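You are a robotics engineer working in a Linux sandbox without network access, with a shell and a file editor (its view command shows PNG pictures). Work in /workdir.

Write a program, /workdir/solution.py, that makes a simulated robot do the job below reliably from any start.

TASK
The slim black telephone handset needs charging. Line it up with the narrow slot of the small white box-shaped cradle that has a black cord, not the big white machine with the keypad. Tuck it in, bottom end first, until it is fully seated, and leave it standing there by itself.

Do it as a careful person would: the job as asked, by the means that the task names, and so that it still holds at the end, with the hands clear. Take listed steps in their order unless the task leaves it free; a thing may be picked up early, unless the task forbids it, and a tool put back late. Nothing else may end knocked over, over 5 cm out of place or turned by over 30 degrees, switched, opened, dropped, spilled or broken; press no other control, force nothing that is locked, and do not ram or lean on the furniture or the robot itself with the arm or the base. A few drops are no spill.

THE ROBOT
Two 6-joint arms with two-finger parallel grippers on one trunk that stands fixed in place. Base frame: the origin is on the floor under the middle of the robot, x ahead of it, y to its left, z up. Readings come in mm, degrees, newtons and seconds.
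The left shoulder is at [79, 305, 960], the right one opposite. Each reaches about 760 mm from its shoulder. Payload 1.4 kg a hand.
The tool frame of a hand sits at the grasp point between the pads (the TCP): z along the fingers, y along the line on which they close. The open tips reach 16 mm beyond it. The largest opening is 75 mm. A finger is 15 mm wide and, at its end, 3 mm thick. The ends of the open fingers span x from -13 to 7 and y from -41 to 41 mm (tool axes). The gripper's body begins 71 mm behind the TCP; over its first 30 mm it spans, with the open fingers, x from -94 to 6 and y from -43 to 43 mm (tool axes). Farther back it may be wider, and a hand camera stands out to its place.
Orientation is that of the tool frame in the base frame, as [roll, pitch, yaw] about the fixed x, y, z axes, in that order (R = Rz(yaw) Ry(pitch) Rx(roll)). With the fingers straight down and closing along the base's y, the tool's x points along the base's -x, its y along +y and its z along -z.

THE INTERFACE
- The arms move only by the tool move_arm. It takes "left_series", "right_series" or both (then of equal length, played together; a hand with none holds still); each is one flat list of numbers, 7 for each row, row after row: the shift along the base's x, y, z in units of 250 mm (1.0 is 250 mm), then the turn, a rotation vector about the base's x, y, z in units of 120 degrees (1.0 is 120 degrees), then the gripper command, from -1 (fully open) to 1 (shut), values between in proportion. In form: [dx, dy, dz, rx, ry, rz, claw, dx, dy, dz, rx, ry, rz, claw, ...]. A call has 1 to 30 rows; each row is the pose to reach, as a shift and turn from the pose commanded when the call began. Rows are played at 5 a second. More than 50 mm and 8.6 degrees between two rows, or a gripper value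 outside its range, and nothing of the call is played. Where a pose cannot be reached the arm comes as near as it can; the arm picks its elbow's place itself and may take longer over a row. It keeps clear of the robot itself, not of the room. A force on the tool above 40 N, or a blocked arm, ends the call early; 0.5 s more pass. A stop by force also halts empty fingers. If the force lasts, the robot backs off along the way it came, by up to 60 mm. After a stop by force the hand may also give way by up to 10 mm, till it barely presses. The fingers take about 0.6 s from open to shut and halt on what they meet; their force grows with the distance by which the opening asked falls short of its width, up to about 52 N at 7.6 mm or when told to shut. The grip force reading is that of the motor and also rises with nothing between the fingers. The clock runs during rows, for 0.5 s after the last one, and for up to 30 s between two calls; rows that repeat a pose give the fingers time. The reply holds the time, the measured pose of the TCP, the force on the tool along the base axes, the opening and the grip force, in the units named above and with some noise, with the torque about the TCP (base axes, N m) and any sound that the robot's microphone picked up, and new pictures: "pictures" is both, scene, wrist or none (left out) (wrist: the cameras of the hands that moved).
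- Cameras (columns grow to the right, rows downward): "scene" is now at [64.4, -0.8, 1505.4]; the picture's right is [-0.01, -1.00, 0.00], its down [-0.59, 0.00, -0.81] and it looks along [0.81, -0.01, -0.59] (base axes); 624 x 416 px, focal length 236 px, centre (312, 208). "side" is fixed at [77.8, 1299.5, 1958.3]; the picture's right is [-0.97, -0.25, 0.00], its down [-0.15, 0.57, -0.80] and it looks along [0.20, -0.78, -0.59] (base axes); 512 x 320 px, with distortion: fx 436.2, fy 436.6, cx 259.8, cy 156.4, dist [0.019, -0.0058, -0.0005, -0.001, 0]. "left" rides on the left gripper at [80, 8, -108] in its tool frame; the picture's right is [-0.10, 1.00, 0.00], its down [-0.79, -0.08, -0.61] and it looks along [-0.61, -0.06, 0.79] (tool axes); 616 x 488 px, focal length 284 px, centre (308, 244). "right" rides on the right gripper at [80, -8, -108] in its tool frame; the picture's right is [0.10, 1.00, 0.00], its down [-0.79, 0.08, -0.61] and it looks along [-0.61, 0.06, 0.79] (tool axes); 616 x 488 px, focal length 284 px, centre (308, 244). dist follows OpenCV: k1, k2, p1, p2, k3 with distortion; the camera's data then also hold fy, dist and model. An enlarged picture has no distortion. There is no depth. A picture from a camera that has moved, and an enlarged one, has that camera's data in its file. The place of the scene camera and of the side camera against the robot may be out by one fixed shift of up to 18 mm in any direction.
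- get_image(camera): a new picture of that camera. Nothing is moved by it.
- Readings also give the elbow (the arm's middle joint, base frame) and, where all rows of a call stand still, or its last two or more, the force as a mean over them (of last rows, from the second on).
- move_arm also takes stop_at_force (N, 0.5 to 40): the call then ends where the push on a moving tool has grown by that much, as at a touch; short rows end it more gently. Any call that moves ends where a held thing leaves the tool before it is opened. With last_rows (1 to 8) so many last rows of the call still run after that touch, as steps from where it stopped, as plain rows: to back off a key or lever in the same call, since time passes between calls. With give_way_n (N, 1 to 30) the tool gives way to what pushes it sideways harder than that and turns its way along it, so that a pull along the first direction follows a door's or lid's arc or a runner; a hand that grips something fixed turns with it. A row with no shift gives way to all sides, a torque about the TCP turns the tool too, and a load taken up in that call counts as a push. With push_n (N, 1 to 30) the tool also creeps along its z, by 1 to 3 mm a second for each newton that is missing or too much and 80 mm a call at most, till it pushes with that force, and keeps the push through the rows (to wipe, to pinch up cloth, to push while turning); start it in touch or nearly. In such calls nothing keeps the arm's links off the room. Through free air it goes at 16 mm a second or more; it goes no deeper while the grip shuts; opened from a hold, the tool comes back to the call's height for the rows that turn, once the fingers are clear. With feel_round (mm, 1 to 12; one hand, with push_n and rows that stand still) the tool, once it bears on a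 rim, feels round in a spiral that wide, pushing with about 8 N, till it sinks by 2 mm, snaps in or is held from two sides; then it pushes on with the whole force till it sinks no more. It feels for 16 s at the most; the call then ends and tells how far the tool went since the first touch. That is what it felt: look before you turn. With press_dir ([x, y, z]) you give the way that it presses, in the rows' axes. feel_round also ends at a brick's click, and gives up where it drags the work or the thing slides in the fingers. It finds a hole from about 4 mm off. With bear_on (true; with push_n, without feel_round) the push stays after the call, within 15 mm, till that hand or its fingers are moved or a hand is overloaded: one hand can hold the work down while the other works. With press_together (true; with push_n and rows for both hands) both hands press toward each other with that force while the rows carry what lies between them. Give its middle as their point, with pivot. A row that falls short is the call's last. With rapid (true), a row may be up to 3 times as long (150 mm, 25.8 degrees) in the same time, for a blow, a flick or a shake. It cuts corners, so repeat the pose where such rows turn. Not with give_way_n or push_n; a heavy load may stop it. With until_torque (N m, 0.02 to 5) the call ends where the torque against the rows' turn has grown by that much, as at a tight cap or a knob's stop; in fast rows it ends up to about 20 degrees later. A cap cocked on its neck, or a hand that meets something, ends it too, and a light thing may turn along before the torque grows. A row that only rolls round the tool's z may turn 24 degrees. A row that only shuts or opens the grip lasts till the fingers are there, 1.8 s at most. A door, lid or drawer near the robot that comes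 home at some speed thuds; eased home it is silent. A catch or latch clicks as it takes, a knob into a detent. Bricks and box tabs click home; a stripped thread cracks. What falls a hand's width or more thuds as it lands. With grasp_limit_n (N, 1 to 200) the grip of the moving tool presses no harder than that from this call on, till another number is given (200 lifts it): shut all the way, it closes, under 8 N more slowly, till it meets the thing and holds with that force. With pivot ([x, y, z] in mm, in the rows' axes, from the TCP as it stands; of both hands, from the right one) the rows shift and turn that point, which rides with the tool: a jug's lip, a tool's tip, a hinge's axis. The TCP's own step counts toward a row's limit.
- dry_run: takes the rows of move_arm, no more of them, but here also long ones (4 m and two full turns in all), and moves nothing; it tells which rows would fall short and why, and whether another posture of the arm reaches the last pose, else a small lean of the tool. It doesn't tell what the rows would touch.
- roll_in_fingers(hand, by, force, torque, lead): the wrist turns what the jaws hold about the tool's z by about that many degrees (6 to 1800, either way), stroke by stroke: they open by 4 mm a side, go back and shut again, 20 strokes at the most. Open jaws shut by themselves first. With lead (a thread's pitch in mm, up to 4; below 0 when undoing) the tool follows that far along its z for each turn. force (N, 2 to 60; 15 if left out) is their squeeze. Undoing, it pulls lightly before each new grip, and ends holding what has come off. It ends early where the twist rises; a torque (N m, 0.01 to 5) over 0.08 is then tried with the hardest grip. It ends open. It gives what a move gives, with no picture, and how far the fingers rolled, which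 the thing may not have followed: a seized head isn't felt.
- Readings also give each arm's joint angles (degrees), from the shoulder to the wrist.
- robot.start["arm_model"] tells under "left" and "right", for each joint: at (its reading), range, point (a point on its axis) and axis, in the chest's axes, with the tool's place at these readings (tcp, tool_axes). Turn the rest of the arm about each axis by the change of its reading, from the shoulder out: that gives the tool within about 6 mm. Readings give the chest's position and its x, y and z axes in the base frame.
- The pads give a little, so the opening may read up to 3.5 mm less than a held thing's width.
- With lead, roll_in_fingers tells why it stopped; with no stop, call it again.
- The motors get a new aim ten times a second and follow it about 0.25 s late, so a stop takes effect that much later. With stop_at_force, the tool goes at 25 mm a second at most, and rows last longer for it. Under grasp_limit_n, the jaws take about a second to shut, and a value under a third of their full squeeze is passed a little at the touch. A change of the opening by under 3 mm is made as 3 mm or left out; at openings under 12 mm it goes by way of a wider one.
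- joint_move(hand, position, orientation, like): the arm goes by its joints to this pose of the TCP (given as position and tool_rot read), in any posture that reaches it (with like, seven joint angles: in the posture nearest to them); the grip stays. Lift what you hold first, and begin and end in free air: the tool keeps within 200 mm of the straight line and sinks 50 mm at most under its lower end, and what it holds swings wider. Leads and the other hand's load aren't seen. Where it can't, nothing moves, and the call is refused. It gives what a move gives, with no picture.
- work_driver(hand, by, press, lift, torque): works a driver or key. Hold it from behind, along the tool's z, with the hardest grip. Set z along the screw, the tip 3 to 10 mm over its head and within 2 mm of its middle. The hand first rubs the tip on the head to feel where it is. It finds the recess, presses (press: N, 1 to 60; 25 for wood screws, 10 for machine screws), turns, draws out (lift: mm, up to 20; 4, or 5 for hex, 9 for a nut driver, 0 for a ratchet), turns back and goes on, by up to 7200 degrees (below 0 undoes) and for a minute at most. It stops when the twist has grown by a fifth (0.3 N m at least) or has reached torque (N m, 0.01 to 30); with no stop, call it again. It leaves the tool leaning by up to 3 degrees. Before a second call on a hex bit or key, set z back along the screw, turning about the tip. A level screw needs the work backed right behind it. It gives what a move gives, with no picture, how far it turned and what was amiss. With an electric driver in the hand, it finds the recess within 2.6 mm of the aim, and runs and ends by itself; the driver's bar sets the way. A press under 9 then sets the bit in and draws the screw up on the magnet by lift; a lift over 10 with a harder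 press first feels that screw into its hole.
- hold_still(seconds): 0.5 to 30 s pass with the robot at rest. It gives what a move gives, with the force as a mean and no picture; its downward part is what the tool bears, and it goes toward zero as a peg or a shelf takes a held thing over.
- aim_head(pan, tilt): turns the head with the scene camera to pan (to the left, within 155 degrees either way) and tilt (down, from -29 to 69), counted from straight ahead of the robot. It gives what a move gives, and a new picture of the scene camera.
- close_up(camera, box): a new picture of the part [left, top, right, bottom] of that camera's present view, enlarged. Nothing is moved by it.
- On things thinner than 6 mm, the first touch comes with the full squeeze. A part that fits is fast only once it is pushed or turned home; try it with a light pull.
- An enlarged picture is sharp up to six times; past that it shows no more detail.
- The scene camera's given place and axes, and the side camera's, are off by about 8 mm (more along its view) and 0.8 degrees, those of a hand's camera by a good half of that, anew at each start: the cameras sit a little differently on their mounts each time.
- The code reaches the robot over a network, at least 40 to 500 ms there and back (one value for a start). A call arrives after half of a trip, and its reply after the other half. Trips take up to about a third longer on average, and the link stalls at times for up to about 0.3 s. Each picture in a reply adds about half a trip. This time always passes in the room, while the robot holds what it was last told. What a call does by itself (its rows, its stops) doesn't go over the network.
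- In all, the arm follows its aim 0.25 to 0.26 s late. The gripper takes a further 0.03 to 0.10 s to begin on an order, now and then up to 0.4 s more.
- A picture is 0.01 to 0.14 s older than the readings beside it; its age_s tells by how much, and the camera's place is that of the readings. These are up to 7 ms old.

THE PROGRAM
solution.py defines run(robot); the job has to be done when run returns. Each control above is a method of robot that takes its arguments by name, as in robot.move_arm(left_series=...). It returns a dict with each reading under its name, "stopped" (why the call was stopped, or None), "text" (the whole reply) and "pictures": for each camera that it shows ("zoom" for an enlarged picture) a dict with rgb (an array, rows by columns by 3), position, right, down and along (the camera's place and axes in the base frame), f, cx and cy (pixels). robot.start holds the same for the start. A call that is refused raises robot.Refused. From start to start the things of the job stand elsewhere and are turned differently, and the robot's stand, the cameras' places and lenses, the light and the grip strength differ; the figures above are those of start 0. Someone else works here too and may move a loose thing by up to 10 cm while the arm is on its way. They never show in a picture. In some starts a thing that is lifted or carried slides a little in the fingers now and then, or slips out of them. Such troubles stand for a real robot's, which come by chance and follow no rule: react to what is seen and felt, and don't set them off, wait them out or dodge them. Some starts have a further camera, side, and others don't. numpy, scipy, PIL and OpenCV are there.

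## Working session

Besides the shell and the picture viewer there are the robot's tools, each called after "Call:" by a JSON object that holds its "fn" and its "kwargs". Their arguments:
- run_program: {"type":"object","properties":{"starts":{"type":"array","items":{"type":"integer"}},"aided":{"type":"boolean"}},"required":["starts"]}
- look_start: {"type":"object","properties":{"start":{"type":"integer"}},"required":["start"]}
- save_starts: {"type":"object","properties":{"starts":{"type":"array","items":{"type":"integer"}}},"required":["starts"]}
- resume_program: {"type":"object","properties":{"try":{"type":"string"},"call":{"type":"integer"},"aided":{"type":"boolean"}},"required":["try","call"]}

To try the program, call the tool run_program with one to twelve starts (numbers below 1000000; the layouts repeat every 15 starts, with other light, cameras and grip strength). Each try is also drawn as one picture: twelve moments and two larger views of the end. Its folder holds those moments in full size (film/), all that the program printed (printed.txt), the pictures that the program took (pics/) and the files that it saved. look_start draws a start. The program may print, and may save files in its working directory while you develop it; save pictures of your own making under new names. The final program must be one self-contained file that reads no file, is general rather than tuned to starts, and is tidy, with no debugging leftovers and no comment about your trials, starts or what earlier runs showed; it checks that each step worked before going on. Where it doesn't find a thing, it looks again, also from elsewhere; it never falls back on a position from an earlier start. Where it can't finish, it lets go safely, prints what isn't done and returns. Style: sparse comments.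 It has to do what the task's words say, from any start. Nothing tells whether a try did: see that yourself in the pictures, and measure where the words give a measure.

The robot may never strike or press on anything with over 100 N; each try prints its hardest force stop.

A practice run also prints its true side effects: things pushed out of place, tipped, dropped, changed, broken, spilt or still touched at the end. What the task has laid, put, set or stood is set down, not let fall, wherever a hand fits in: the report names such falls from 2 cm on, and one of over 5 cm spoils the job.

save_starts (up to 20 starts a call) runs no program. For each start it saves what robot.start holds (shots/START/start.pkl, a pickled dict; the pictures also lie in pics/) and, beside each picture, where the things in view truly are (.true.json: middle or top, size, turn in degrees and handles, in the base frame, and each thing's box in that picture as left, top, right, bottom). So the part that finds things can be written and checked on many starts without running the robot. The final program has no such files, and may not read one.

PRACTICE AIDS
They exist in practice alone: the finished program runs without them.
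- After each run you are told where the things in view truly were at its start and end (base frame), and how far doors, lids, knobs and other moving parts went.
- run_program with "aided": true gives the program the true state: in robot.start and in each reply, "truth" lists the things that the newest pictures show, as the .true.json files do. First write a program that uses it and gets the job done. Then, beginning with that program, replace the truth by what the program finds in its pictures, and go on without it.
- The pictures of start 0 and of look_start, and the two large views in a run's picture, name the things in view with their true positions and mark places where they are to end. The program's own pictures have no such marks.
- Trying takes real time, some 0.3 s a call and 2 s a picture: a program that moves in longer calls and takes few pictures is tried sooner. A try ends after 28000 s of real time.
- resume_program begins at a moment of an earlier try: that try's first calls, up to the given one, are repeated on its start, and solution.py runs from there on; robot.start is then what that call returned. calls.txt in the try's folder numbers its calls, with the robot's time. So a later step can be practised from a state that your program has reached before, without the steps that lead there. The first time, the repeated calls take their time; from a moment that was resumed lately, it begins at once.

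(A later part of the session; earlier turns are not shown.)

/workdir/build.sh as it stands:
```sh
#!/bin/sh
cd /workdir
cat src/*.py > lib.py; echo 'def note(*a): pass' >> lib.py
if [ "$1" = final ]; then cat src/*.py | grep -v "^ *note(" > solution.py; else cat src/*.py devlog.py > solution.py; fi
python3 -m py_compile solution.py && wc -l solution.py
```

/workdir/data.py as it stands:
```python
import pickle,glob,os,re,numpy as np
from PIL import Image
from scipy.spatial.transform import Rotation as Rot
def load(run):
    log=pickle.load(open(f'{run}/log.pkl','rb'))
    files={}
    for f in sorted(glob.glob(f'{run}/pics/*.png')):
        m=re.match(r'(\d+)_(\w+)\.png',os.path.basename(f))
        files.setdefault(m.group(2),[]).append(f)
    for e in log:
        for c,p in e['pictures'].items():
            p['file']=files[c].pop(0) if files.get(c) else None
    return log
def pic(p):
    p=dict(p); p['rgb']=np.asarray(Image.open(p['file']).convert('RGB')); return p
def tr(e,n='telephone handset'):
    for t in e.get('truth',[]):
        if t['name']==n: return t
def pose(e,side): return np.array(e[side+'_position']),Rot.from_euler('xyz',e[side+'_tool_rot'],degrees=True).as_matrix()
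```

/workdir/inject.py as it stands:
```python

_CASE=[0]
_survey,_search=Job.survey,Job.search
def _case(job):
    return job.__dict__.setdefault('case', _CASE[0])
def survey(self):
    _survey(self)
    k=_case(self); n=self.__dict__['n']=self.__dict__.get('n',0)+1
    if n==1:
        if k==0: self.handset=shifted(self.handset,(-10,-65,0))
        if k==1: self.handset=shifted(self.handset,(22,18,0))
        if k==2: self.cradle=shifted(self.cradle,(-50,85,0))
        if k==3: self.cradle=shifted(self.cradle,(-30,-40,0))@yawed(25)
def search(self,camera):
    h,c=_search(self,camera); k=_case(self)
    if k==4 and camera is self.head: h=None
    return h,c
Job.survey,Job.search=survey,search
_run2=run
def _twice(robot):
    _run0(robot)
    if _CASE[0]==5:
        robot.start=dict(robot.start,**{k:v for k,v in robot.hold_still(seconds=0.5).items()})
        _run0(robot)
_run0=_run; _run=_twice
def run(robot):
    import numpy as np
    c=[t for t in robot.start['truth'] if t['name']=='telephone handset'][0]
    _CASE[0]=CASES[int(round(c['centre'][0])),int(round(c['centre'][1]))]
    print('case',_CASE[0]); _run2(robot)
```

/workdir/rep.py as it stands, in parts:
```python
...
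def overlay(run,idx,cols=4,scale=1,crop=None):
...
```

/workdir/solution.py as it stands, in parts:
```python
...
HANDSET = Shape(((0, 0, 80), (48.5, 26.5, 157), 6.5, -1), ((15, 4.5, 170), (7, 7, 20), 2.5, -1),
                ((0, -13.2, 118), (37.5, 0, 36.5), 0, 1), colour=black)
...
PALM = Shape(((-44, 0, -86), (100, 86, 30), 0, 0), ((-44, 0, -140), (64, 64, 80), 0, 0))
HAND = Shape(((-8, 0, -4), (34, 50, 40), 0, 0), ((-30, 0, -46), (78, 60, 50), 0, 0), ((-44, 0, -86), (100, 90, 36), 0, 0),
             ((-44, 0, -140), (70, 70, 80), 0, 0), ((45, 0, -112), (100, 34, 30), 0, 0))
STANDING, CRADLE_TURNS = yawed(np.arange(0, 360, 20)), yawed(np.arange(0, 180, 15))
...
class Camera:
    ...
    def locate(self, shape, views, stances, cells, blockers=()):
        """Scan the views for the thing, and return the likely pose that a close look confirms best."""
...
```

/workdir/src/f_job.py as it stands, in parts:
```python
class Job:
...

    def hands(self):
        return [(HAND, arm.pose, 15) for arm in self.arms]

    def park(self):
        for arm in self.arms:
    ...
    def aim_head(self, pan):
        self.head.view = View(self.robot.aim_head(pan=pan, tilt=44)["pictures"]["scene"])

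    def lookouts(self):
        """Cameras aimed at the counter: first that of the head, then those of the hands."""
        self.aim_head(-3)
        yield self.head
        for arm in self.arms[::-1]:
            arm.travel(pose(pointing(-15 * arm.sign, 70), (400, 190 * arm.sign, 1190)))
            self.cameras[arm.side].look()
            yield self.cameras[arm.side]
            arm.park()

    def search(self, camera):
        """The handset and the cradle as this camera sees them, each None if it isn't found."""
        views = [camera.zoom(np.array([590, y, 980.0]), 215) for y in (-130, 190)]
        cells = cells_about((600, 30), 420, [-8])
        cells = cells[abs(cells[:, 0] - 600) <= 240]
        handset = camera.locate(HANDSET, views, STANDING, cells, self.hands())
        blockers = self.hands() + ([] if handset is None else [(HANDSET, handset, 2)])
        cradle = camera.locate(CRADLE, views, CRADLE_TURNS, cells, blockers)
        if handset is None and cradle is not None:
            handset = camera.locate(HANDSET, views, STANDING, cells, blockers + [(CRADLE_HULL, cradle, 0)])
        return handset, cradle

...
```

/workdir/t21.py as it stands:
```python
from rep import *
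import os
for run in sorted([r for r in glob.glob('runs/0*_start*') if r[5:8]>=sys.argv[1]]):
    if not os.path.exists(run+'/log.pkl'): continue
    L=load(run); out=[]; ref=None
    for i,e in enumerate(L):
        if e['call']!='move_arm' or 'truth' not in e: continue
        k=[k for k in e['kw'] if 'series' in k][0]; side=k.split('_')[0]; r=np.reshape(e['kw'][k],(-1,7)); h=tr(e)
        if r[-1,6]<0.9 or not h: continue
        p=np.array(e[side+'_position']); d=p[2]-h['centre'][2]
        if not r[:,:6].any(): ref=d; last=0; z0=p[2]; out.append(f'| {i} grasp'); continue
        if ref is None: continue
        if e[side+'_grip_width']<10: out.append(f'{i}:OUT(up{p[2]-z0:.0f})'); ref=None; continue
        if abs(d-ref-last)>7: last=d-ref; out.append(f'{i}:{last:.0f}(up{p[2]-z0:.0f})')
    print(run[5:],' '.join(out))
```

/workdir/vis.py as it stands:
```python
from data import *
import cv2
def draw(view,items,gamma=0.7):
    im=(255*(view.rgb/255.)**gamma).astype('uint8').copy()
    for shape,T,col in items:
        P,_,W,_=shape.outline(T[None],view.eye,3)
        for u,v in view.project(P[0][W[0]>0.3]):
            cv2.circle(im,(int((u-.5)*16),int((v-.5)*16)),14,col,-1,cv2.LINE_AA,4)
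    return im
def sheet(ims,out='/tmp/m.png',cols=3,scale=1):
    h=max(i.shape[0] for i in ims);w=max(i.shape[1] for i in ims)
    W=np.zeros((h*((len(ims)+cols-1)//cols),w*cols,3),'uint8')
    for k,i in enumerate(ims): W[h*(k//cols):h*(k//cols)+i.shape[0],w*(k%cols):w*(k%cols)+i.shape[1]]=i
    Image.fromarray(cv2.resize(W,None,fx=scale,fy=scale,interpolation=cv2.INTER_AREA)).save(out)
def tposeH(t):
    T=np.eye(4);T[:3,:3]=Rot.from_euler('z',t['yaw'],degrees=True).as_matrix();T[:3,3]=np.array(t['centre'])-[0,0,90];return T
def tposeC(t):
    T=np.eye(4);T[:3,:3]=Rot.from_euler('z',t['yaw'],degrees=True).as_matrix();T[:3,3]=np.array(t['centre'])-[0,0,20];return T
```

Call:
{"fn": "run_program", "kwargs": {"starts": [100,103,104,109,107,111,45], "aided": true}}

```text
start 100: the program ran to its end; ended at 122 s after 71 calls; force stops 0; side effects: none; picture: runs/020_start100/film.png
truly, at the start (base frame, mm): telephone handset middle [621.0, 70.0, 1005.0], turned 52.0 degrees; phone cradle slot top [600.0, -210.0, 926.0], turned 90.0 degrees; amber tumbler middle [435.0, 180.0, 965.0], turned -2.0 degrees; tissue box middle [530.0, 400.0, 1005.0], turned -88.0 degrees; trail mix pouch middle [530.0, 210.0, 1000.0], turned -35.0 degrees; phone cradle middle [600.0, -210.0, 935.0], turned 0.0 degrees; candy dish cover middle [440.0, 0.0, 945.0], turned -2.0 degrees; phone cradle cord middle [705.0, -284.0, 839.0]; end cupboard left door middle [409.0, 340.0, 493.0], turned to 0.0 degrees (shut 0.0, open 100.0); glasses case middle [700.0, 170.0, 926.0], turned -80.0 degrees; glasses case lid middle [700.0, 170.0, 952.0], turned to -0.0 degrees (shut 0.0, open 105.0); recipe box middle [560.0, 640.0, 943.0], turned -90.0 degrees; recipe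 box lid middle [559.0, 640.0, 984.0], turned to -0.0 degrees (shut 0.0, open 105.0)
truly, at the end (base frame, mm): telephone handset middle [604.0, -208.0, 1017.0], turned 1.0 degrees; phone cradle slot top [600.0, -210.0, 926.0], turned 90.0 degrees; tissue box middle [530.0, 400.0, 1005.0], turned -88.0 degrees; trail mix pouch middle [530.0, 210.0, 1000.0], turned -35.0 degrees; amber tumbler middle [435.0, 180.0, 965.0], turned -2.0 degrees; recipe box lid middle [559.0, 640.0, 984.0], turned to -0.0 degrees (shut 0.0, open 105.0); phone cradle middle [600.0, -210.0, 935.0], turned 0.0 degrees; cork coaster middle [435.0, 680.0, 919.0], turned 9.0 degrees; recipe box middle [560.0, 640.0, 943.0], turned -90.0 degrees; stud finder middle [740.0, 370.0, 1000.0], turned -60.0 degrees; card index box lid middle [710.0, 600.0, 1062.0], turned to -0.0 degrees (shut 0.0, open 105.0)
truly, parts that move: end cupboard left door turns from 0 (shut) to 100 (open) degrees: 0 at the start, 0 to 0 on the way, 0 at the end; glasses case lid turns from 0 (shut) to 105 (open) degrees: -0 at the start, -0 to -0 on the way, -0 at the end; recipe box lid turns from 0 (shut) to 105 (open) degrees: -0 at the start, -0 to -0 on the way, -0 at the end; card index box lid turns from 0 (shut) to 105 (open) degrees: -0 at the start, -0 to -0 on the way, -0 at the end
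case 0
The handset stands in its cradle.

start 103: the program ran to its end; ended at 128 s after 76 calls; force stops 0; side effects: none; picture: runs/020_start103/film.png
truly, at the start (base frame, mm): telephone handset middle [582.0, 76.0, 1005.0], turned -137.0 degrees; phone cradle slot top [550.0, -160.0, 926.0], turned 90.0 degrees; phone cradle middle [550.0, -160.0, 935.0], turned 0.0 degrees; tissue box middle [480.0, 450.0, 1005.0], turned -88.0 degrees; phone cradle cord middle [655.0, -234.0, 839.0]; phone cradle plug middle [650.0, -212.0, 800.0], turned 0.0 degrees; amber tumbler middle [385.0, 230.0, 965.0], turned -2.0 degrees; trail mix pouch middle [480.0, 260.0, 1000.0], turned -35.0 degrees; cork coaster middle [385.0, 730.0, 919.0], turned 9.0 degrees; candy dish cover middle [390.0, 50.0, 945.0], turned -2.0 degrees; recipe box lid middle [509.0, 690.0, 984.0], turned to -0.0 degrees (shut 0.0, open 105.0); dog treat bag middle [630.0, -340.0, 615.0], turned -20.0 degrees; recipe box middle [510.0, 690.0, 943.0], turned -90.0 degrees
truly, at the end (base frame, mm): telephone handset middle [555.0, -162.0, 1017.0], turned 179.0 degrees; phone cradle slot top [551.0, -160.0, 926.0], turned 89.0 degrees; trail mix pouch middle [480.0, 260.0, 1000.0], turned -35.0 degrees; tissue box middle [480.0, 450.0, 1005.0], turned -88.0 degrees; amber tumbler middle [385.0, 230.0, 965.0], turned -2.0 degrees; phone cradle middle [551.0, -160.0, 935.0], turned -1.0 degrees; stud finder middle [690.0, 420.0, 1000.0], turned -60.0 degrees; recipe box lid middle [509.0, 690.0, 984.0], turned to -0.0 degrees (shut 0.0, open 105.0); candy dish cover middle [390.0, 50.0, 945.0], turned -2.0 degrees; glasses case lid middle [650.0, 220.0, 952.0], turned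 to -0.0 degrees (shut 0.0, open 105.0); card index box lid middle [660.0, 650.0, 1062.0], turned to -0.0 degrees (shut 0.0, open 105.0)
truly, parts that move: recipe box lid turns from 0 (shut) to 105 (open) degrees: -0 at the start, -0 to -0 on the way, -0 at the end; card index box lid turns from 0 (shut) to 105 (open) degrees: -0 at the start, -0 to -0 on the way, -0 at the end; glasses case lid turns from 0 (shut) to 105 (open) degrees: -0 at the start, -0 to -0 on the way, -0 at the end; blind vane turns from -15 (shut) to 60 (open) degrees: 0 at the start, 0 to 0 on the way, 0 at the end
case 1
The handset stands in its cradle.

start 104: the program ran to its end; ended at 132 s after 71 calls; force stops 0; side effects: none; picture: runs/020_start104/film.png
truly, at the start (base frame, mm): telephone handset middle [589.0, 85.0, 1005.0], turned 33.0 degrees; phone cradle slot top [550.0, -160.0, 926.0], turned 90.0 degrees; phone cradle middle [550.0, -160.0, 935.0], turned 0.0 degrees; tissue box middle [480.0, 450.0, 1005.0], turned -88.0 degrees; phone cradle cord middle [655.0, -234.0, 839.0]; amber tumbler middle [385.0, 230.0, 965.0], turned -2.0 degrees; phone cradle plug middle [650.0, -212.0, 800.0], turned 0.0 degrees; trail mix pouch middle [480.0, 260.0, 1000.0], turned -35.0 degrees; cork coaster middle [385.0, 730.0, 919.0], turned 9.0 degrees; candy dish cover middle [390.0, 50.0, 945.0], turned -2.0 degrees; dog treat bag middle [630.0, -340.0, 615.0], turned -20.0 degrees; recipe box lid middle [509.0, 690.0, 984.0], turned to -0.0 degrees (shut 0.0, open 105.0); recipe box middle [510.0, 690.0, 943.0], turned -90.0 degrees
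truly, at the end (base frame, mm): telephone handset middle [554.0, -157.0, 1017.0], turned 0.0 degrees; phone cradle slot top [550.0, -160.0, 926.0], turned 90.0 degrees; trail mix pouch middle [480.0, 260.0, 1000.0], turned -35.0 degrees; tissue box middle [480.0, 450.0, 1005.0], turned -88.0 degrees; amber tumbler middle [385.0, 230.0, 965.0], turned -2.0 degrees; stud finder middle [690.0, 420.0, 1000.0], turned -60.0 degrees; recipe box lid middle [509.0, 690.0, 984.0], turned to -0.0 degrees (shut 0.0, open 105.0); candy dish cover middle [390.0, 50.0, 945.0], turned -2.0 degrees; glasses case lid middle [650.0, 220.0, 952.0], turned to -0.0 degrees (shut 0.0, open 105.0); phone cradle middle [550.0, -160.0, 935.0], turned 0.0 degrees; glasses case middle [650.0, 220.0, 926.0], turned -80.0 degrees; recipe box middle [510.0, 690.0, 943.0], turned -90.0 degrees; card index box lid middle [660.0, 650.0, 1062.0], turned to -0.0 degrees (shut 0.0, open 105.0)
truly, parts that move: recipe box lid turns from 0 (shut) to 105 (open) degrees: -0 at the start, -0 to -0 on the way, -0 at the end; card index box lid turns from 0 (shut) to 105 (open) degrees: -0 at the start, -0 to -0 on the way, -0 at the end; glasses case lid turns from 0 (shut) to 105 (open) degrees: -0 at the start, -0 to -0 on the way, -0 at the end
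case 2
The handset stands in its cradle.

start 109: the program ran to its end; ended at 147 s after 79 calls; force stops 0; side effects: none; picture: runs/020_start109/film.png
truly, at the start (base frame, mm): telephone handset middle [558.0, -18.0, 1005.0], turned -141.0 degrees; phone cradle slot top [550.0, -160.0, 926.0], turned 90.0 degrees; phone cradle middle [550.0, -160.0, 935.0], turned 0.0 degrees; tissue box middle [480.0, 450.0, 1005.0], turned -88.0 degrees; phone cradle cord middle [655.0, -234.0, 839.0]; phone cradle plug middle [650.0, -212.0, 800.0], turned 0.0 degrees; amber tumbler middle [385.0, 230.0, 965.0], turned -2.0 degrees; trail mix pouch middle [480.0, 260.0, 1000.0], turned -35.0 degrees; cork coaster middle [385.0, 730.0, 919.0], turned 9.0 degrees; candy dish cover middle [390.0, 50.0, 945.0], turned -2.0 degrees; recipe box lid middle [509.0, 690.0, 984.0], turned to -0.0 degrees (shut 0.0, open 105.0); dog treat bag middle [630.0, -340.0, 615.0], turned -20.0 degrees; recipe box middle [510.0, 690.0, 943.0], turned -90.0 degrees
truly, at the end (base frame, mm): telephone handset middle [554.0, -161.0, 1017.0], turned 180.0 degrees; phone cradle slot top [550.0, -160.0, 926.0], turned 90.0 degrees; trail mix pouch middle [480.0, 260.0, 1000.0], turned -35.0 degrees; tissue box middle [480.0, 450.0, 1005.0], turned -88.0 degrees; amber tumbler middle [385.0, 230.0, 965.0], turned -2.0 degrees; phone cradle middle [550.0, -160.0, 935.0], turned 0.0 degrees; stud finder middle [690.0, 420.0, 1000.0], turned -60.0 degrees; recipe box lid middle [509.0, 690.0, 984.0], turned to -0.0 degrees (shut 0.0, open 105.0); candy dish cover middle [390.0, 50.0, 945.0], turned -2.0 degrees; glasses case lid middle [650.0, 220.0, 952.0], turned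 to -0.0 degrees (shut 0.0, open 105.0); recipe box middle [510.0, 690.0, 943.0], turned -90.0 degrees; card index box lid middle [660.0, 650.0, 1062.0], turned to -0.0 degrees (shut 0.0, open 105.0); glasses case middle [650.0, 220.0, 926.0], turned -80.0 degrees; cork coaster middle [385.0, 730.0, 919.0], turned 9.0 degrees
truly, parts that move: recipe box lid turns from 0 (shut) to 105 (open) degrees: -0 at the start, -0 to -0 on the way, -0 at the end; card index box lid turns from 0 (shut) to 105 (open) degrees: -0 at the start, -0 to -0 on the way, -0 at the end; glasses case lid turns from 0 (shut) to 105 (open) degrees: -0 at the start, -0 to -0 on the way, -0 at the end; blind vane turns from -15 (shut) to 60 (open) degrees: 0 at the start, 0 to 0 on the way, 0 at the end
case 3
The handset stands in its cradle.

start 107: the program ran to its end; ended at 350 s after 222 calls; force stops 0; side effects: none; picture: runs/020_start107/film.png
truly, at the start (base frame, mm): telephone handset middle [621.0, 118.0, 1005.0], turned -22.0 degrees; phone cradle slot top [550.0, -60.0, 926.0], turned 90.0 degrees; amber tumbler middle [385.0, 330.0, 965.0], turned -2.0 degrees; trail mix pouch middle [480.0, 360.0, 1000.0], turned -35.0 degrees; tissue box middle [480.0, 550.0, 1005.0], turned -88.0 degrees; phone cradle middle [550.0, -60.0, 935.0], turned 0.0 degrees; phone cradle cord middle [655.0, -134.0, 839.0]; phone cradle plug middle [650.0, -112.0, 800.0], turned 0.0 degrees; candy dish cover middle [390.0, 150.0, 945.0], turned -2.0 degrees; dog treat bag middle [630.0, -240.0, 615.0], turned -20.0 degrees; cork coaster middle [385.0, 830.0, 919.0], turned 9.0 degrees; recipe box lid middle [509.0, 790.0, 984.0], turned to -0.0 degrees (shut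 0.0, open 105.0); glasses case lid middle [650.0, 320.0, 952.0], turned to -0.0 degrees (shut 0.0, open 105.0); recipe box middle [510.0, 790.0, 943.0], turned -90.0 degrees; glasses case middle [650.0, 320.0, 926.0], turned -80.0 degrees
truly, at the end (base frame, mm): telephone handset middle [621.0, 118.0, 1005.0], turned -22.0 degrees; phone cradle slot top [550.0, -60.0, 926.0], turned 90.0 degrees; trail mix pouch middle [480.0, 360.0, 1000.0], turned -35.0 degrees; amber tumbler middle [385.0, 330.0, 965.0], turned -2.0 degrees; tissue box middle [480.0, 550.0, 1005.0], turned -88.0 degrees; candy dish cover middle [390.0, 150.0, 945.0], turned -2.0 degrees; glasses case lid middle [650.0, 320.0, 952.0], turned to -0.0 degrees (shut 0.0, open 105.0); glasses case middle [650.0, 320.0, 926.0], turned -80.0 degrees; stud finder middle [690.0, 520.0, 1000.0], turned -60.0 degrees
truly, parts that move: recipe box lid turns from 0 (shut) to 105 (open) degrees: -0 at the start, -0 to -0 on the way, -0 at the end; glasses case lid turns from 0 (shut) to 105 (open) degrees: -0 at the start, -0 to -0 on the way, -0 at the end
case 4
Setback: the handset isn't in sight.
Setback: the handset isn't in sight.
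Setback: the handset isn't in sight.
Setback: the handset isn't in sight.
Setback: the handset isn't in sight.
Setback: the handset isn't in sight.
Setback: the handset isn't in sight.
Setback: the handset isn't in sight.
Not done: the handset isn't seated in its cradle.

start 111: the program ran to its end; ended at 181 s after 101 calls; force stops 0; side effects: none; picture: runs/020_start111/film.png
truly, at the start (base frame, mm): telephone handset middle [547.0, -15.0, 1005.0], turned 40.0 degrees; phone cradle slot top [550.0, -160.0, 926.0], turned 90.0 degrees; phone cradle middle [550.0, -160.0, 935.0], turned 0.0 degrees; tissue box middle [480.0, 450.0, 1005.0], turned -88.0 degrees; phone cradle cord middle [655.0, -234.0, 839.0]; phone cradle plug middle [650.0, -212.0, 800.0], turned 0.0 degrees; amber tumbler middle [385.0, 230.0, 965.0], turned -2.0 degrees; trail mix pouch middle [480.0, 260.0, 1000.0], turned -35.0 degrees; cork coaster middle [385.0, 730.0, 919.0], turned 9.0 degrees; candy dish cover middle [390.0, 50.0, 945.0], turned -2.0 degrees; recipe box lid middle [509.0, 690.0, 984.0], turned to -0.0 degrees (shut 0.0, open 105.0); dog treat bag middle [630.0, -340.0, 615.0], turned -20.0 degrees; recipe box middle [510.0, 690.0, 943.0], turned -90.0 degrees
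truly, at the end (base frame, mm): telephone handset middle [554.0, -162.0, 1017.0], turned -1.0 degrees; phone cradle slot top [550.0, -160.0, 926.0], turned 90.0 degrees; trail mix pouch middle [480.0, 260.0, 1000.0], turned -35.0 degrees; tissue box middle [480.0, 450.0, 1005.0], turned -88.0 degrees; amber tumbler middle [385.0, 230.0, 965.0], turned -2.0 degrees; phone cradle middle [550.0, -160.0, 935.0], turned 0.0 degrees; stud finder middle [690.0, 420.0, 1000.0], turned -60.0 degrees; recipe box lid middle [509.0, 690.0, 984.0], turned to -0.0 degrees (shut 0.0, open 105.0); candy dish cover middle [390.0, 50.0, 945.0], turned -2.0 degrees; glasses case lid middle [650.0, 220.0, 952.0], turned to -0.0 degrees (shut 0.0, open 105.0); recipe box middle [510.0, 690.0, 943.0], turned -90.0 degrees; card index box lid middle [660.0, 650.0, 1062.0], turned to -0.0 degrees (shut 0.0, open 105.0); glasses case middle [650.0, 220.0, 926.0], turned -80.0 degrees
truly, parts that move: recipe box lid turns from 0 (shut) to 105 (open) degrees: -0 at the start, -0 to -0 on the way, -0 at the end; card index box lid turns from 0 (shut) to 105 (open) degrees: -0 at the start, -0 to -0 on the way, -0 at the end; glasses case lid turns from 0 (shut) to 105 (open) degrees: -0 at the start, -0 to -0 on the way, -0 at the end; blind vane turns from -15 (shut) to 60 (open) degrees: 0 at the start, 0 to 0 on the way, 0 at the end
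case 5
The handset stands in its cradle.
The handset stands in its cradle.

start 45: the program ran to its end; ended at 117 s after 70 calls; force stops 0; side effects: none; picture: runs/020_start45/film.png
truly, at the start (base frame, mm): telephone handset middle [527.0, -73.0, 1005.0], turned -137.0 degrees; phone cradle slot top [600.0, -160.0, 926.0], turned 90.0 degrees; amber tumbler middle [435.0, 230.0, 965.0], turned -2.0 degrees; phone cradle middle [600.0, -160.0, 935.0], turned 0.0 degrees; tissue box middle [530.0, 450.0, 1005.0], turned -88.0 degrees; trail mix pouch middle [530.0, 260.0, 1000.0], turned -35.0 degrees; phone cradle cord middle [705.0, -234.0, 839.0]; phone cradle plug middle [700.0, -212.0, 800.0], turned 0.0 degrees; candy dish cover middle [440.0, 50.0, 945.0], turned -2.0 degrees; dog treat bag middle [680.0, -340.0, 615.0], turned -20.0 degrees; end cupboard left door middle [409.0, 390.0, 493.0], turned to 0.0 degrees (shut 0.0, open 100.0); recipe box middle [560.0, 690.0, 943.0], turned -90.0 degrees; recipe box lid middle [559.0, 690.0, 984.0], turned to -0.0 degrees (shut 0.0, open 105.0); glasses case middle [700.0, 220.0, 926.0], turned -80.0 degrees; glasses case lid middle [700.0, 220.0, 952.0], turned to -0.0 degrees (shut 0.0, open 105.0)
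truly, at the end (base frame, mm): telephone handset middle [603.0, -160.0, 1017.0], turned 177.0 degrees; phone cradle slot top [600.0, -160.0, 926.0], turned 90.0 degrees; trail mix pouch middle [530.0, 260.0, 1000.0], turned -35.0 degrees; amber tumbler middle [435.0, 230.0, 965.0], turned -2.0 degrees; tissue box middle [530.0, 450.0, 1005.0], turned -88.0 degrees; phone cradle middle [600.0, -160.0, 935.0], turned 0.0 degrees; candy dish cover middle [440.0, 50.0, 945.0], turned -2.0 degrees; recipe box lid middle [559.0, 690.0, 984.0], turned to -0.0 degrees (shut 0.0, open 105.0); stud finder middle [740.0, 420.0, 1000.0], turned -60.0 degrees
truly, parts that move: end cupboard left door turns from 0 (shut) to 100 (open) degrees: 0 at the start, 0 to 0 on the way, 0 at the end; recipe box lid turns from 0 (shut) to 105 (open) degrees: -0 at the start, -0 to -0 on the way, -0 at the end; glasses case lid turns from 0 (shut) to 105 (open) degrees: -0 at the start, -0 to -0 on the way, -0 at the end; blind vane turns from -15 (shut) to 60 (open) degrees: 0 at the start, 0 to 0 on the way, 0 at the end
case 9
The handset stands in its cradle.
```

```bash
cd /workdir && python3 rep.py runs/020_start107 n 0 36 | cut -c1-200; python3 - <<'E'
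from rep import *
L=load('runs/020_start107')
idx=[i for i,e in enumerate(L[:36]) if e['pictures'] and i>10]
print([(i,L[i]['call'],L[i]['kw'].get('camera')) for i in idx])
overlay('runs/020_start107',idx[:16],cols=4,scale=.62)
E
```

```text
9 locate scene True <611.7 125.4 897.5 y-21 t0.0,1.5> 0.95 0.68 
10 locate scene False <543.0 -51.9 898.9 y0 t0.5,0.6> 0.98 0.94 
16 locate right True <640.0 135.0 907.0 y100 t0.0,0.0> 0.00 0.00 
17 locate right True <620.0 110.0 907.0 y120 t0.0,0.0> 0.00 0.00 
18 locate right True <690.0 190.0 907.0 y120 t0.0,0.0> 0.00 0.00 
19 locate right False <570.0 -50.0 907.0 y0 t0.0,0.0> 0.00 0.00 
26 locate left True <505.0 80.0 907.0 y140 t0.0,0.0> 0.00 0.00 
27 locate left True <630.0 -395.0 907.0 y-60 t0.0,0.0> 0.00 0.00 
28 locate left True <455.0 285.0 907.0 y160 t0.0,0.0> 0.00 0.00 
29 locate left False <605.0 -110.0 907.0 y0 t0.0,0.0> 0.00 0.00 
30 locate left False <630.0 -110.0 907.0 y90 t0.0,0.0> 0.00 0.00 
31 setback the handset isn't in sight 
35 locate scene True <611.8 125.2 897.7 y-21 t-0.1,1.2> 0.94 0.67 
36 locate scene False <543.0 -51.9 899.0 y0 t0.5,0.5> 0.98 0.94 
end clock 349.6
[(13, 'get_image', 'right'), (14, 'close_up', 'right'), (15, 'close_up', 'right'), (16, 'close_up', 'right'), (17, 'close_up', 'right'), (18, 'close_up', 'right'), (19, 'close_up', 'right'), (23, 'get_image', 'left'), (24, 'close_up', 'left'), (25, 'close_up', 'left'), (26, 'close_up', 'left'), (27, 'close_up', 'left'), (28, 'close_up', 'left'), (29, 'close_up', 'left'), (30, 'close_up', 'left'), (32, 'aim_head', None), (33, 'close_up', 'scene'), (34, 'close_up', 'scene'), (35, 'close_up', 'scene')]
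```

View /tmp/m.png

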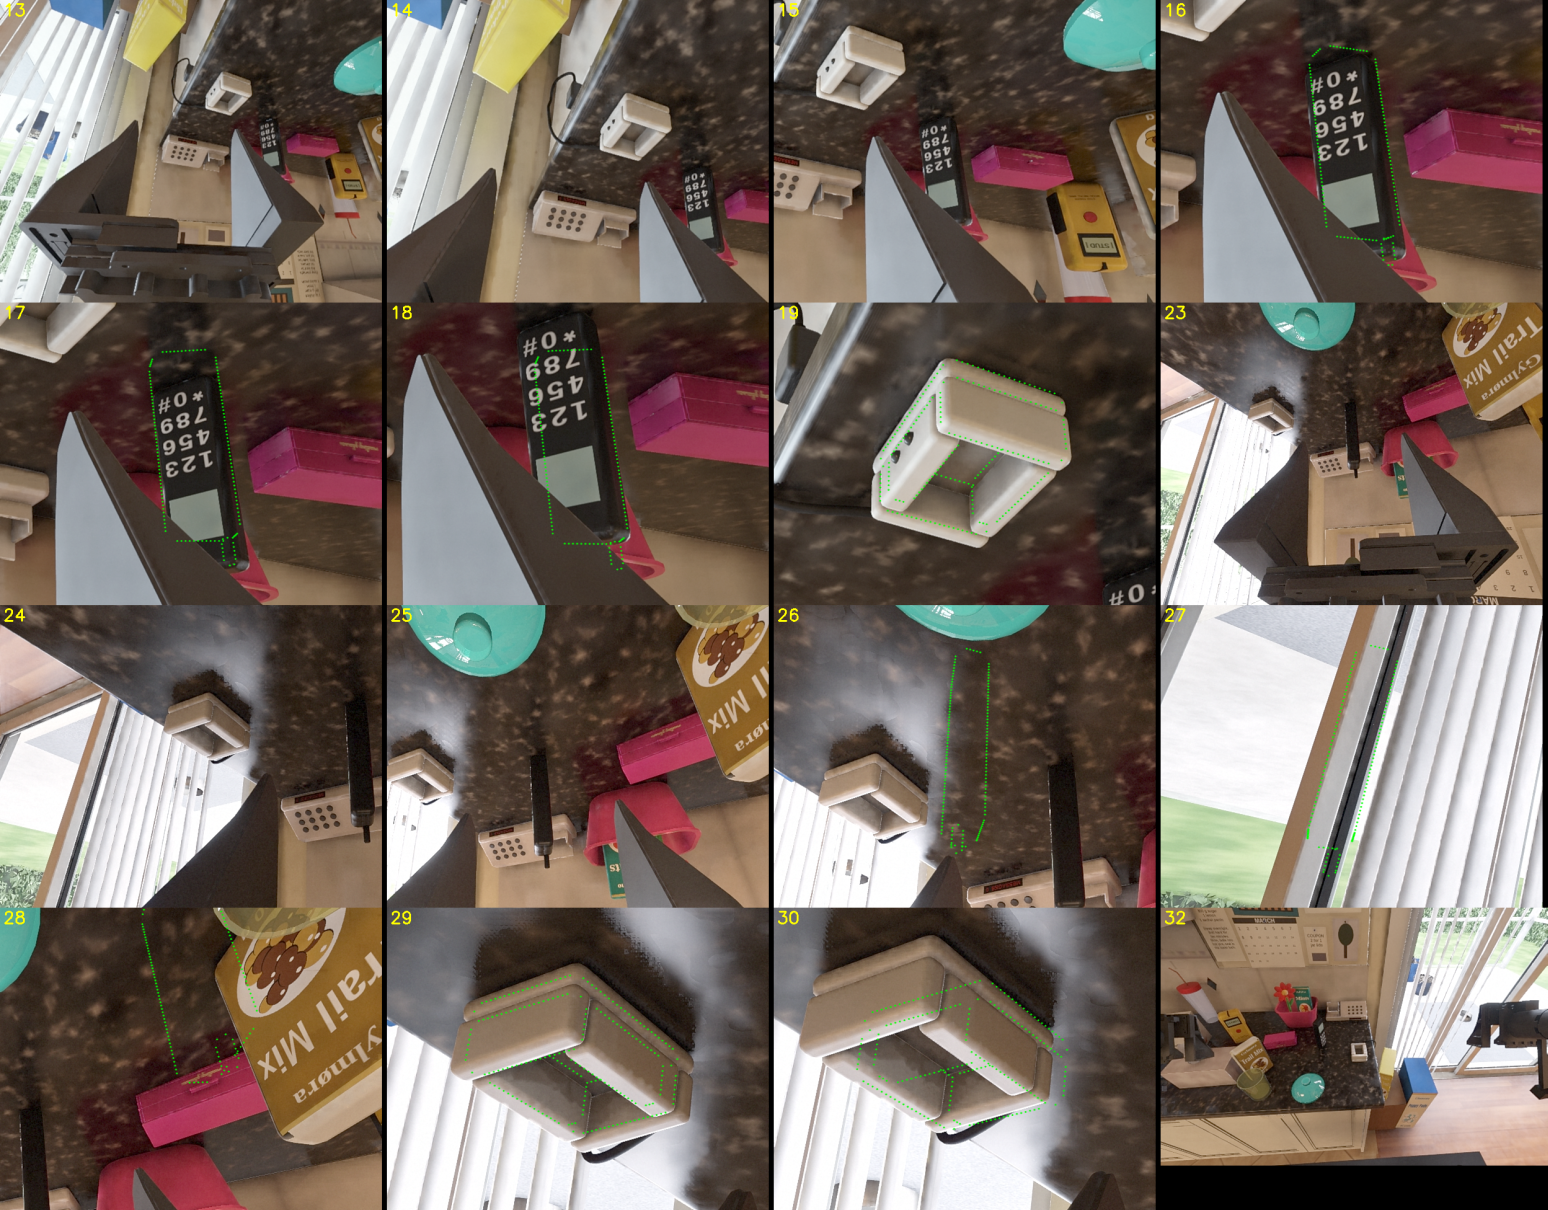

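```bash
cd /workdir && python3 - <<'E'
p='src/f_job.py'; s=open(p).read()
s=s.replace('''    def hands(self):
        return [(HAND, arm.pose, 15) for arm in self.arms]

''','')
s=s.replace('''        handset = camera.locate(HANDSET, views, STANDING, cells, self.hands())
        blockers = self.hands() + ([] if handset is None else [(HANDSET, handset, 2)])
''','''        hands = [(PALM, arm.pose, 2) if arm.side == camera.name else (HAND, arm.pose, 15) for arm in self.arms]
        handset = camera.locate(HANDSET, views, STANDING, cells, hands)
        blockers = hands + ([] if handset is None else [(HANDSET, handset, 2)])
''')
open(p,'w').write(s)
E
grep -n "hands()" src/*.py; ./build.sh && cat inject.py >> solution.py && echo 'CASES={(621,70):4,(582,76):4,(621,118):4,(437,-73):4}' >> solution.py && python3 -m py_compile solution.py
```

```text
1087 solution.py
```

Call:
{"fn": "run_program", "kwargs": {"starts": [107,100,102], "aided": true}}

```text
start 107: the program ran to its end; ended at 189 s after 115 calls; force stops 0; side effects: none; picture: runs/021_start107/film.png
truly, at the start (base frame, mm): telephone handset middle [621.0, 118.0, 1005.0], turned -22.0 degrees; phone cradle slot top [550.0, -60.0, 926.0], turned 90.0 degrees; amber tumbler middle [385.0, 330.0, 965.0], turned -2.0 degrees; trail mix pouch middle [480.0, 360.0, 1000.0], turned -35.0 degrees; tissue box middle [480.0, 550.0, 1005.0], turned -88.0 degrees; phone cradle middle [550.0, -60.0, 935.0], turned 0.0 degrees; phone cradle cord middle [655.0, -134.0, 839.0]; phone cradle plug middle [650.0, -112.0, 800.0], turned 0.0 degrees; candy dish cover middle [390.0, 150.0, 945.0], turned -2.0 degrees; dog treat bag middle [630.0, -240.0, 615.0], turned -20.0 degrees; cork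 coaster middle [385.0, 830.0, 919.0], turned 9.0 degrees; recipe box lid middle [509.0, 790.0, 984.0], turned to -0.0 degrees (shut 0.0, open 105.0); glasses case lid middle [650.0, 320.0, 952.0], turned to -0.0 degrees (shut 0.0, open 105.0); recipe box middle [510.0, 790.0, 943.0], turned -90.0 degrees; glasses case middle [650.0, 320.0, 926.0], turned -80.0 degrees
truly, at the end (base frame, mm): telephone handset middle [552.0, -61.0, 1017.0], turned 0.0 degrees; phone cradle slot top [550.0, -60.0, 926.0], turned 90.0 degrees; trail mix pouch middle [480.0, 360.0, 1000.0], turned -35.0 degrees; amber tumbler middle [385.0, 330.0, 965.0], turned -2.0 degrees; tissue box middle [480.0, 550.0, 1005.0], turned -88.0 degrees; candy dish cover middle [390.0, 150.0, 945.0], turned -2.0 degrees; glasses case lid middle [650.0, 320.0, 952.0], turned to -0.0 degrees (shut 0.0, open 105.0); glasses case middle [650.0, 320.0, 926.0], turned -80.0 degrees; stud finder middle [690.0, 520.0, 1000.0], turned -60.0 degrees
truly, parts that move: recipe box lid turns from 0 (shut) to 105 (open) degrees: -0 at the start, -0 to -0 on the way, -0 at the end; glasses case lid turns from 0 (shut) to 105 (open) degrees: -0 at the start, -0 to -0 on the way, -0 at the end; blind vane turns from -15 (shut) to 60 (open) degrees: 0 at the start, 0 to 0 on the way, 0 at the end; blind vane turns from -15 (shut) to 60 (open) degrees: 0 at the start, 0 to 0 on the way, 0 at the end; blind vane turns from -15 (shut) to 60 (open) degrees: 0 at the start, 0 to 0 on the way, 0 at the end; blind vane turns from -15 (shut) to 60 (open) degrees: 0 at the start, 0 to 0 on the way, 0 at the end
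case 4
Setback: the handset isn't where it was.
The handset stands in its cradle.

start 100: the program ran to its end; ended at 148 s after 91 calls; force stops 0; side effects: none; picture: runs/021_start100/film.png
truly, at the start (base frame, mm): telephone handset middle [621.0, 70.0, 1005.0], turned 52.0 degrees; phone cradle slot top [600.0, -210.0, 926.0], turned 90.0 degrees; amber tumbler middle [435.0, 180.0, 965.0], turned -2.0 degrees; tissue box middle [530.0, 400.0, 1005.0], turned -88.0 degrees; trail mix pouch middle [530.0, 210.0, 1000.0], turned -35.0 degrees; phone cradle middle [600.0, -210.0, 935.0], turned 0.0 degrees; candy dish cover middle [440.0, 0.0, 945.0], turned -2.0 degrees; phone cradle cord middle [705.0, -284.0, 839.0]; end cupboard left door middle [409.0, 340.0, 493.0], turned to 0.0 degrees (shut 0.0, open 100.0); glasses case middle [700.0, 170.0, 926.0], turned -80.0 degrees; glasses case lid middle [700.0, 170.0, 952.0], turned to -0.0 degrees (shut 0.0, open 105.0); recipe box middle [560.0, 640.0, 943.0], turned -90.0 degrees; recipe box lid middle [559.0, 640.0, 984.0], turned to -0.0 degrees (shut 0.0, open 105.0)
truly, at the end (base frame, mm): telephone handset middle [604.0, -208.0, 1017.0], turned 1.0 degrees; phone cradle slot top [600.0, -210.0, 926.0], turned 90.0 degrees; tissue box middle [530.0, 400.0, 1005.0], turned -88.0 degrees; trail mix pouch middle [530.0, 210.0, 1000.0], turned -35.0 degrees; amber tumbler middle [435.0, 180.0, 965.0], turned -2.0 degrees; recipe box lid middle [559.0, 640.0, 984.0], turned to -0.0 degrees (shut 0.0, open 105.0); phone cradle middle [600.0, -210.0, 935.0], turned 0.0 degrees; cork coaster middle [435.0, 680.0, 919.0], turned 9.0 degrees; recipe box middle [560.0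, 640.0, 943.0], turned -90.0 degrees; stud finder middle [740.0, 370.0, 1000.0], turned -60.0 degrees; card index box lid middle [710.0, 600.0, 1062.0], turned to -0.0 degrees (shut 0.0, open 105.0)
truly, parts that move: end cupboard left door turns from 0 (shut) to 100 (open) degrees: 0 at the start, 0 to 0 on the way, 0 at the end; glasses case lid turns from 0 (shut) to 105 (open) degrees: -0 at the start, -0 to -0 on the way, -0 at the end; recipe box lid turns from 0 (shut) to 105 (open) degrees: -0 at the start, -0 to -0 on the way, -0 at the end; card index box lid turns from 0 (shut) to 105 (open) degrees: -0 at the start, -0 to -0 on the way, -0 at the end; blind vane turns from -15 (shut) to 60 (open) degrees: 0 at the start, 0 to 0 on the way, 0 at the end
case 4
The handset stands in its cradle.

start 102: the program ran to its end; ended at 154 s after 85 calls; force stops 0; side effects: none; picture: runs/021_start102/film.png
truly, at the start (base frame, mm): telephone handset middle [437.0, -73.0, 1005.0], turned 78.0 degrees; phone cradle slot top [550.0, -110.0, 926.0], turned 90.0 degrees; phone cradle middle [550.0, -110.0, 935.0], turned 0.0 degrees; amber tumbler middle [385.0, 280.0, 965.0], turned -2.0 degrees; tissue box middle [480.0, 500.0, 1005.0], turned -88.0 degrees; phone cradle cord middle [655.0, -184.0, 839.0]; trail mix pouch middle [480.0, 310.0, 1000.0], turned -35.0 degrees; dog treat bag middle [630.0, -290.0, 615.0], turned -20.0 degrees; cork coaster middle [385.0, 780.0, 919.0], turned 9.0 degrees; recipe box lid middle [509.0, 740.0, 984.0], turned to -0.0 degrees (shut 0.0, open 105.0); recipe box middle [510.0, 740.0, 943.0], turned -90.0 degrees; candy dish cover middle [390.0, 100.0, 945.0], turned -2.0 degrees
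truly, at the end (base frame, mm): telephone handset middle [554.0, -111.0, 1017.0], turned 0.0 degrees; phone cradle slot top [550.0, -110.0, 926.0], turned 90.0 degrees; trail mix pouch middle [480.0, 310.0, 1000.0], turned -35.0 degrees; amber tumbler middle [385.0, 280.0, 965.0], turned -2.0 degrees; tissue box middle [480.0, 500.0, 1005.0], turned -88.0 degrees; candy dish cover middle [390.0, 100.0, 945.0], turned -2.0 degrees; glasses case lid middle [650.0, 270.0, 952.0], turned to -0.0 degrees (shut 0.0, open 105.0); stud finder middle [690.0, 470.0, 1000.0], turned -60.0 degrees; phone cradle middle [550.0, -110.0, 935.0], turned 0.0 degrees; glasses case middle [650.0, 270.0, 926.0], turned -80.0 degrees
truly, parts that move: recipe box lid turns from 0 (shut) to 105 (open) degrees: -0 at the start, -0 to -0 on the way, -0 at the end; card index box lid turns from 0 (shut) to 105 (open) degrees: -0 at the start, -0 to -0 on the way, -0 at the end; glasses case lid turns from 0 (shut) to 105 (open) degrees: -0 at the start, -0 to -0 on the way, -0 at the end; blind vane turns from -15 (shut) to 60 (open) degrees: 0 at the start, 0 to 0 on the way, 0 at the end
case 4
The handset stands in its cradle.
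```

```bash
cd /workdir && for s in 107 100 102; do python3 rep.py runs/021_start$s n 0 60 | grep -E "locate|survey|refit|setback" | cut -c1-200 | head -22; echo; done
```

```text
9 locate scene True <614.1 125.5 894.9 y-21 t-0.3,1.3> 0.96 0.69 
10 locate scene False <542.4 -51.8 899.7 y0 t0.6,0.6> 0.98 0.94 
16 locate right True <618.0 110.2 929.3 y164 t-4.2,2.9> 0.68 0.85 
17 locate right True <574.1 -246.0 931.0 y84 t-0.0,0.2> 0.75 0.55 
18 locate right True <615.0 107.3 932.3 y173 t-1.1,0.1> 0.69 0.89 
19 locate right False <553.6 -60.9 927.9 y-0 t1.1,-2.3> 0.96 0.95 
24 survey <568.4 -236.7 917.5 y85 t0.0,0.0> <542.4 -51.8 915.0 y0 t0.0,0.0>  TRUE H[621.0, 118.0, 1005.0] y-22.0 C[550.0, -60.0, 935.0] y0.0
27 refit <577.6 -210.2 949.3 y86 t0.4,0.5> 0.74 0.30  TRUE H[621.0, 118.0, 1005.0] y-22.0
27 setback the handset isn't where it was 
35 locate scene True <611.5 125.3 898.3 y-21 t0.0,1.0> 0.91 0.67 
36 locate scene False <542.7 -51.8 899.4 y-180 t0.6,0.6> 0.98 0.94 
42 locate right True <621.8 117.5 904.1 y164 t-1.5,0.6> 0.66 0.89 
43 locate right True <607.5 413.2 914.8 y77 t-6.0,2.5> 0.66 0.52 
44 locate right True <623.3 119.3 932.7 y159 t-0.9,-0.3> 0.63 0.96 
45 locate right False <552.8 -59.4 928.1 y-0 t1.0,-2.4> 0.96 0.96 
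46 locate right True <622.3 117.7 903.6 y161 t-2.1,1.0> 0.60 0.88 
47 locate right True <607.4 413.1 914.9 y77 t-6.4,2.8> 0.68 0.49 
48 locate right True <624.1 120.0 930.5 y154 t-1.0,-0.2> 0.65 0.95 
55 locate left True <630.3 113.4 943.9 y-21 t-1.8,-4.1> 0.95 0.98 
56 locate left False <565.9 -69.5 943.5 y1 t-1.5,-3.1> 0.96 0.56 

10 locate scene True <632.5 64.4 904.4 y50 t-0.6,0.6> 0.95 1.00 
11 locate scene False <612.0 -216.8 905.7 y-0 t-0.5,-0.8> 0.93 0.98 
17 locate right True <622.4 69.3 888.3 y-134 t-5.8,2.5> 0.83 0.84 
18 locate right True <622.2 69.1 888.7 y-134 t-5.5,2.3> 0.83 0.84 
19 locate right True <629.4 76.1 889.0 y-135 t7.2,-10.9> 0.93 1.00 
20 locate right False <602.6 -218.1 918.5 y3 t-2.7,-0.7> 0.96 0.99 
25 survey <619.8 48.2 927.8 y-139 t0.0,0.0> <612.0 -216.8 915.0 y-0 t0.0,0.0>  TRUE H[621.0, 70.0, 1005.0] y52.0 C[600.0, -210.0, 935.0] y0.0
28 refit <644.2 67.9 916.6 y50 t-1.0,-4.6> 1.00 0.85  TRUE H[621.0, 70.0, 1005.0] y52.0
31 refit <628.3 58.4 918.9 y50 t-7.6,1.2> 0.97 0.95  TRUE H[621.0, 70.0, 1005.0] y52.0
34 refit <636.0 72.0 926.3 y44 t-2.7,-3.2> 1.00 0.92  TRUE H[621.0, 70.0, 1005.0] y52.0
36 refit <634.8 71.7 924.1 y42 t-1.5,-3.4> 1.00 0.95  TRUE H[621.0, 70.0, 1005.0] y52.0
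51 locate left False <618.8 -227.2 956.0 y178 t-0.8,-6.5> 0.93 0.99 
58 locate left False <594.2 -263.7 979.1 y-90 t-4.7,-1.2> 0.80 0.94 
59 locate left False <606.7 -268.1 971.6 y180 t-5.6,-4.1> 0.95 0.96 

9 locate scene True <441.4 -85.9 907.6 y75 t-0.9,0.4> 0.93 0.98 
10 locate scene False <555.2 -124.5 909.1 y-1 t-0.6,-0.4> 0.93 1.00 
16 locate right True <472.9 -46.0 889.9 y117 t-3.4,1.8> 0.78 0.94 
17 locate right True <442.4 -64.5 901.3 y48 t-3.6,1.4> 0.82 0.99 
18 locate right True <455.8 -177.3 904.1 y-179 t7.0,-8.0> 0.81 0.67 
19 locate right False <561.4 -103.4 914.2 y2 t-0.8,-1.3> 0.93 0.95 
24 survey <430.6 -87.4 918.3 y46 t0.0,0.0> <555.2 -124.5 915.0 y-1 t0.0,0.0>  TRUE H[437.0, -73.0, 1005.0] y78.0 C[550.0, -110.0, 935.0] y0.0
27 refit <455.5 -51.8 924.6 y52 t0.1,-3.0> 0.99 0.93  TRUE H[437.0, -73.0, 1005.0] y78.0
29 refit <453.7 -49.2 928.2 y55 t1.1,-3.3> 0.91 0.87  TRUE H[437.0, -73.0, 1005.0] y78.0
31 refit <454.8 -53.2 926.6 y42 t2.1,-4.3> 0.87 0.90  TRUE H[437.0, -73.0, 1005.0] y78.0
33 refit <455.6 -51.8 923.1 y43 t2.6,-4.5> 0.86 0.91  TRUE H[437.0, -73.0, 1005.0] y78.0
48 locate left False <541.6 -109.9 913.2 y-1 t-0.0,1.6> 0.96 0.99 
54 locate left False <550.8 -101.9 902.1 y-1 t0.7,1.0> 0.96 0.97 
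```

```bash
cd /workdir && python3 t21.py 020 | cut -c1-160; python3 - <<'E'
p='src/f_job.py'; s=open(p).read()
s=s.replace('''        self.aim_head(-3)
        yield self.head
''','''        for pan in (-3, -20):
            self.aim_head(pan)
            yield self.head
''')
open(p,'w').write(s)
E
./build.sh final; python3 -m pyflakes solution.py 2>/dev/null; awk 'length>120{print FILENAME": "FNR": "length}' solution.py; grep -n -B3 "^class Kinematics\|^class Setback\|^def smooth\|^def relief\|^class Job" solution.py; python3 - <<'E'
import re,ast
s=open('/workdir/solution.py').read()
t=ast.parse(s); names=set()
for n in ast.walk(t):
    if isinstance(n,(ast.FunctionDef,ast.ClassDef)): names.add(n.name)
    if isinstance(n,ast.Name) and isinstance(n.ctx,ast.Store): names.add(n.id)
    if isinstance(n,ast.Attribute) and isinstance(n.ctx,ast.Store): names.add(n.attr)
print([n for n in names if len(re.findall(r'\b'+n+r'\b',s))<2])
E
```

```text
020_start100 | 25 grasp
020_start103 | 25 grasp 27:8(up36)
020_start104 | 26 grasp
020_start107 
020_start109 | 26 grasp 28:8(up31)
020_start111 | 24 grasp
020_start45 | 27 grasp
021_start100 | 37 grasp
021_start102 | 34 grasp
021_start107 | 71 grasp
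1049 solution.py
solution.py: 396: 122
solution.py: 593: 121
120-def alike(T, other):
121-    """T or T turned half round its own axis, whichever is nearer to the other."""
122-    return T if T[:3, 0] @ other[:3, 0] > 0 else T @ yawed(180)
123:class Kinematics:
--
172-
173-
174-
175:def smooth(image, sigma):
--
400-CRADLE_TOP = np.mgrid[-40:41:3, -34:35:3, RIM:RIM + 1].reshape(3, -1).T
401-
402-
403:class Setback(Exception):
--
585-        self.tool, self.cradle = tool, None
586-
587-
588:def relief(a, b, level, blockers):
--
691-        return arm, GRIPS[grip], SKEWS[skewed[arm, :, grip].argmin()], places[place], direct[place]
692-
693-
694:class Job:
[]
```

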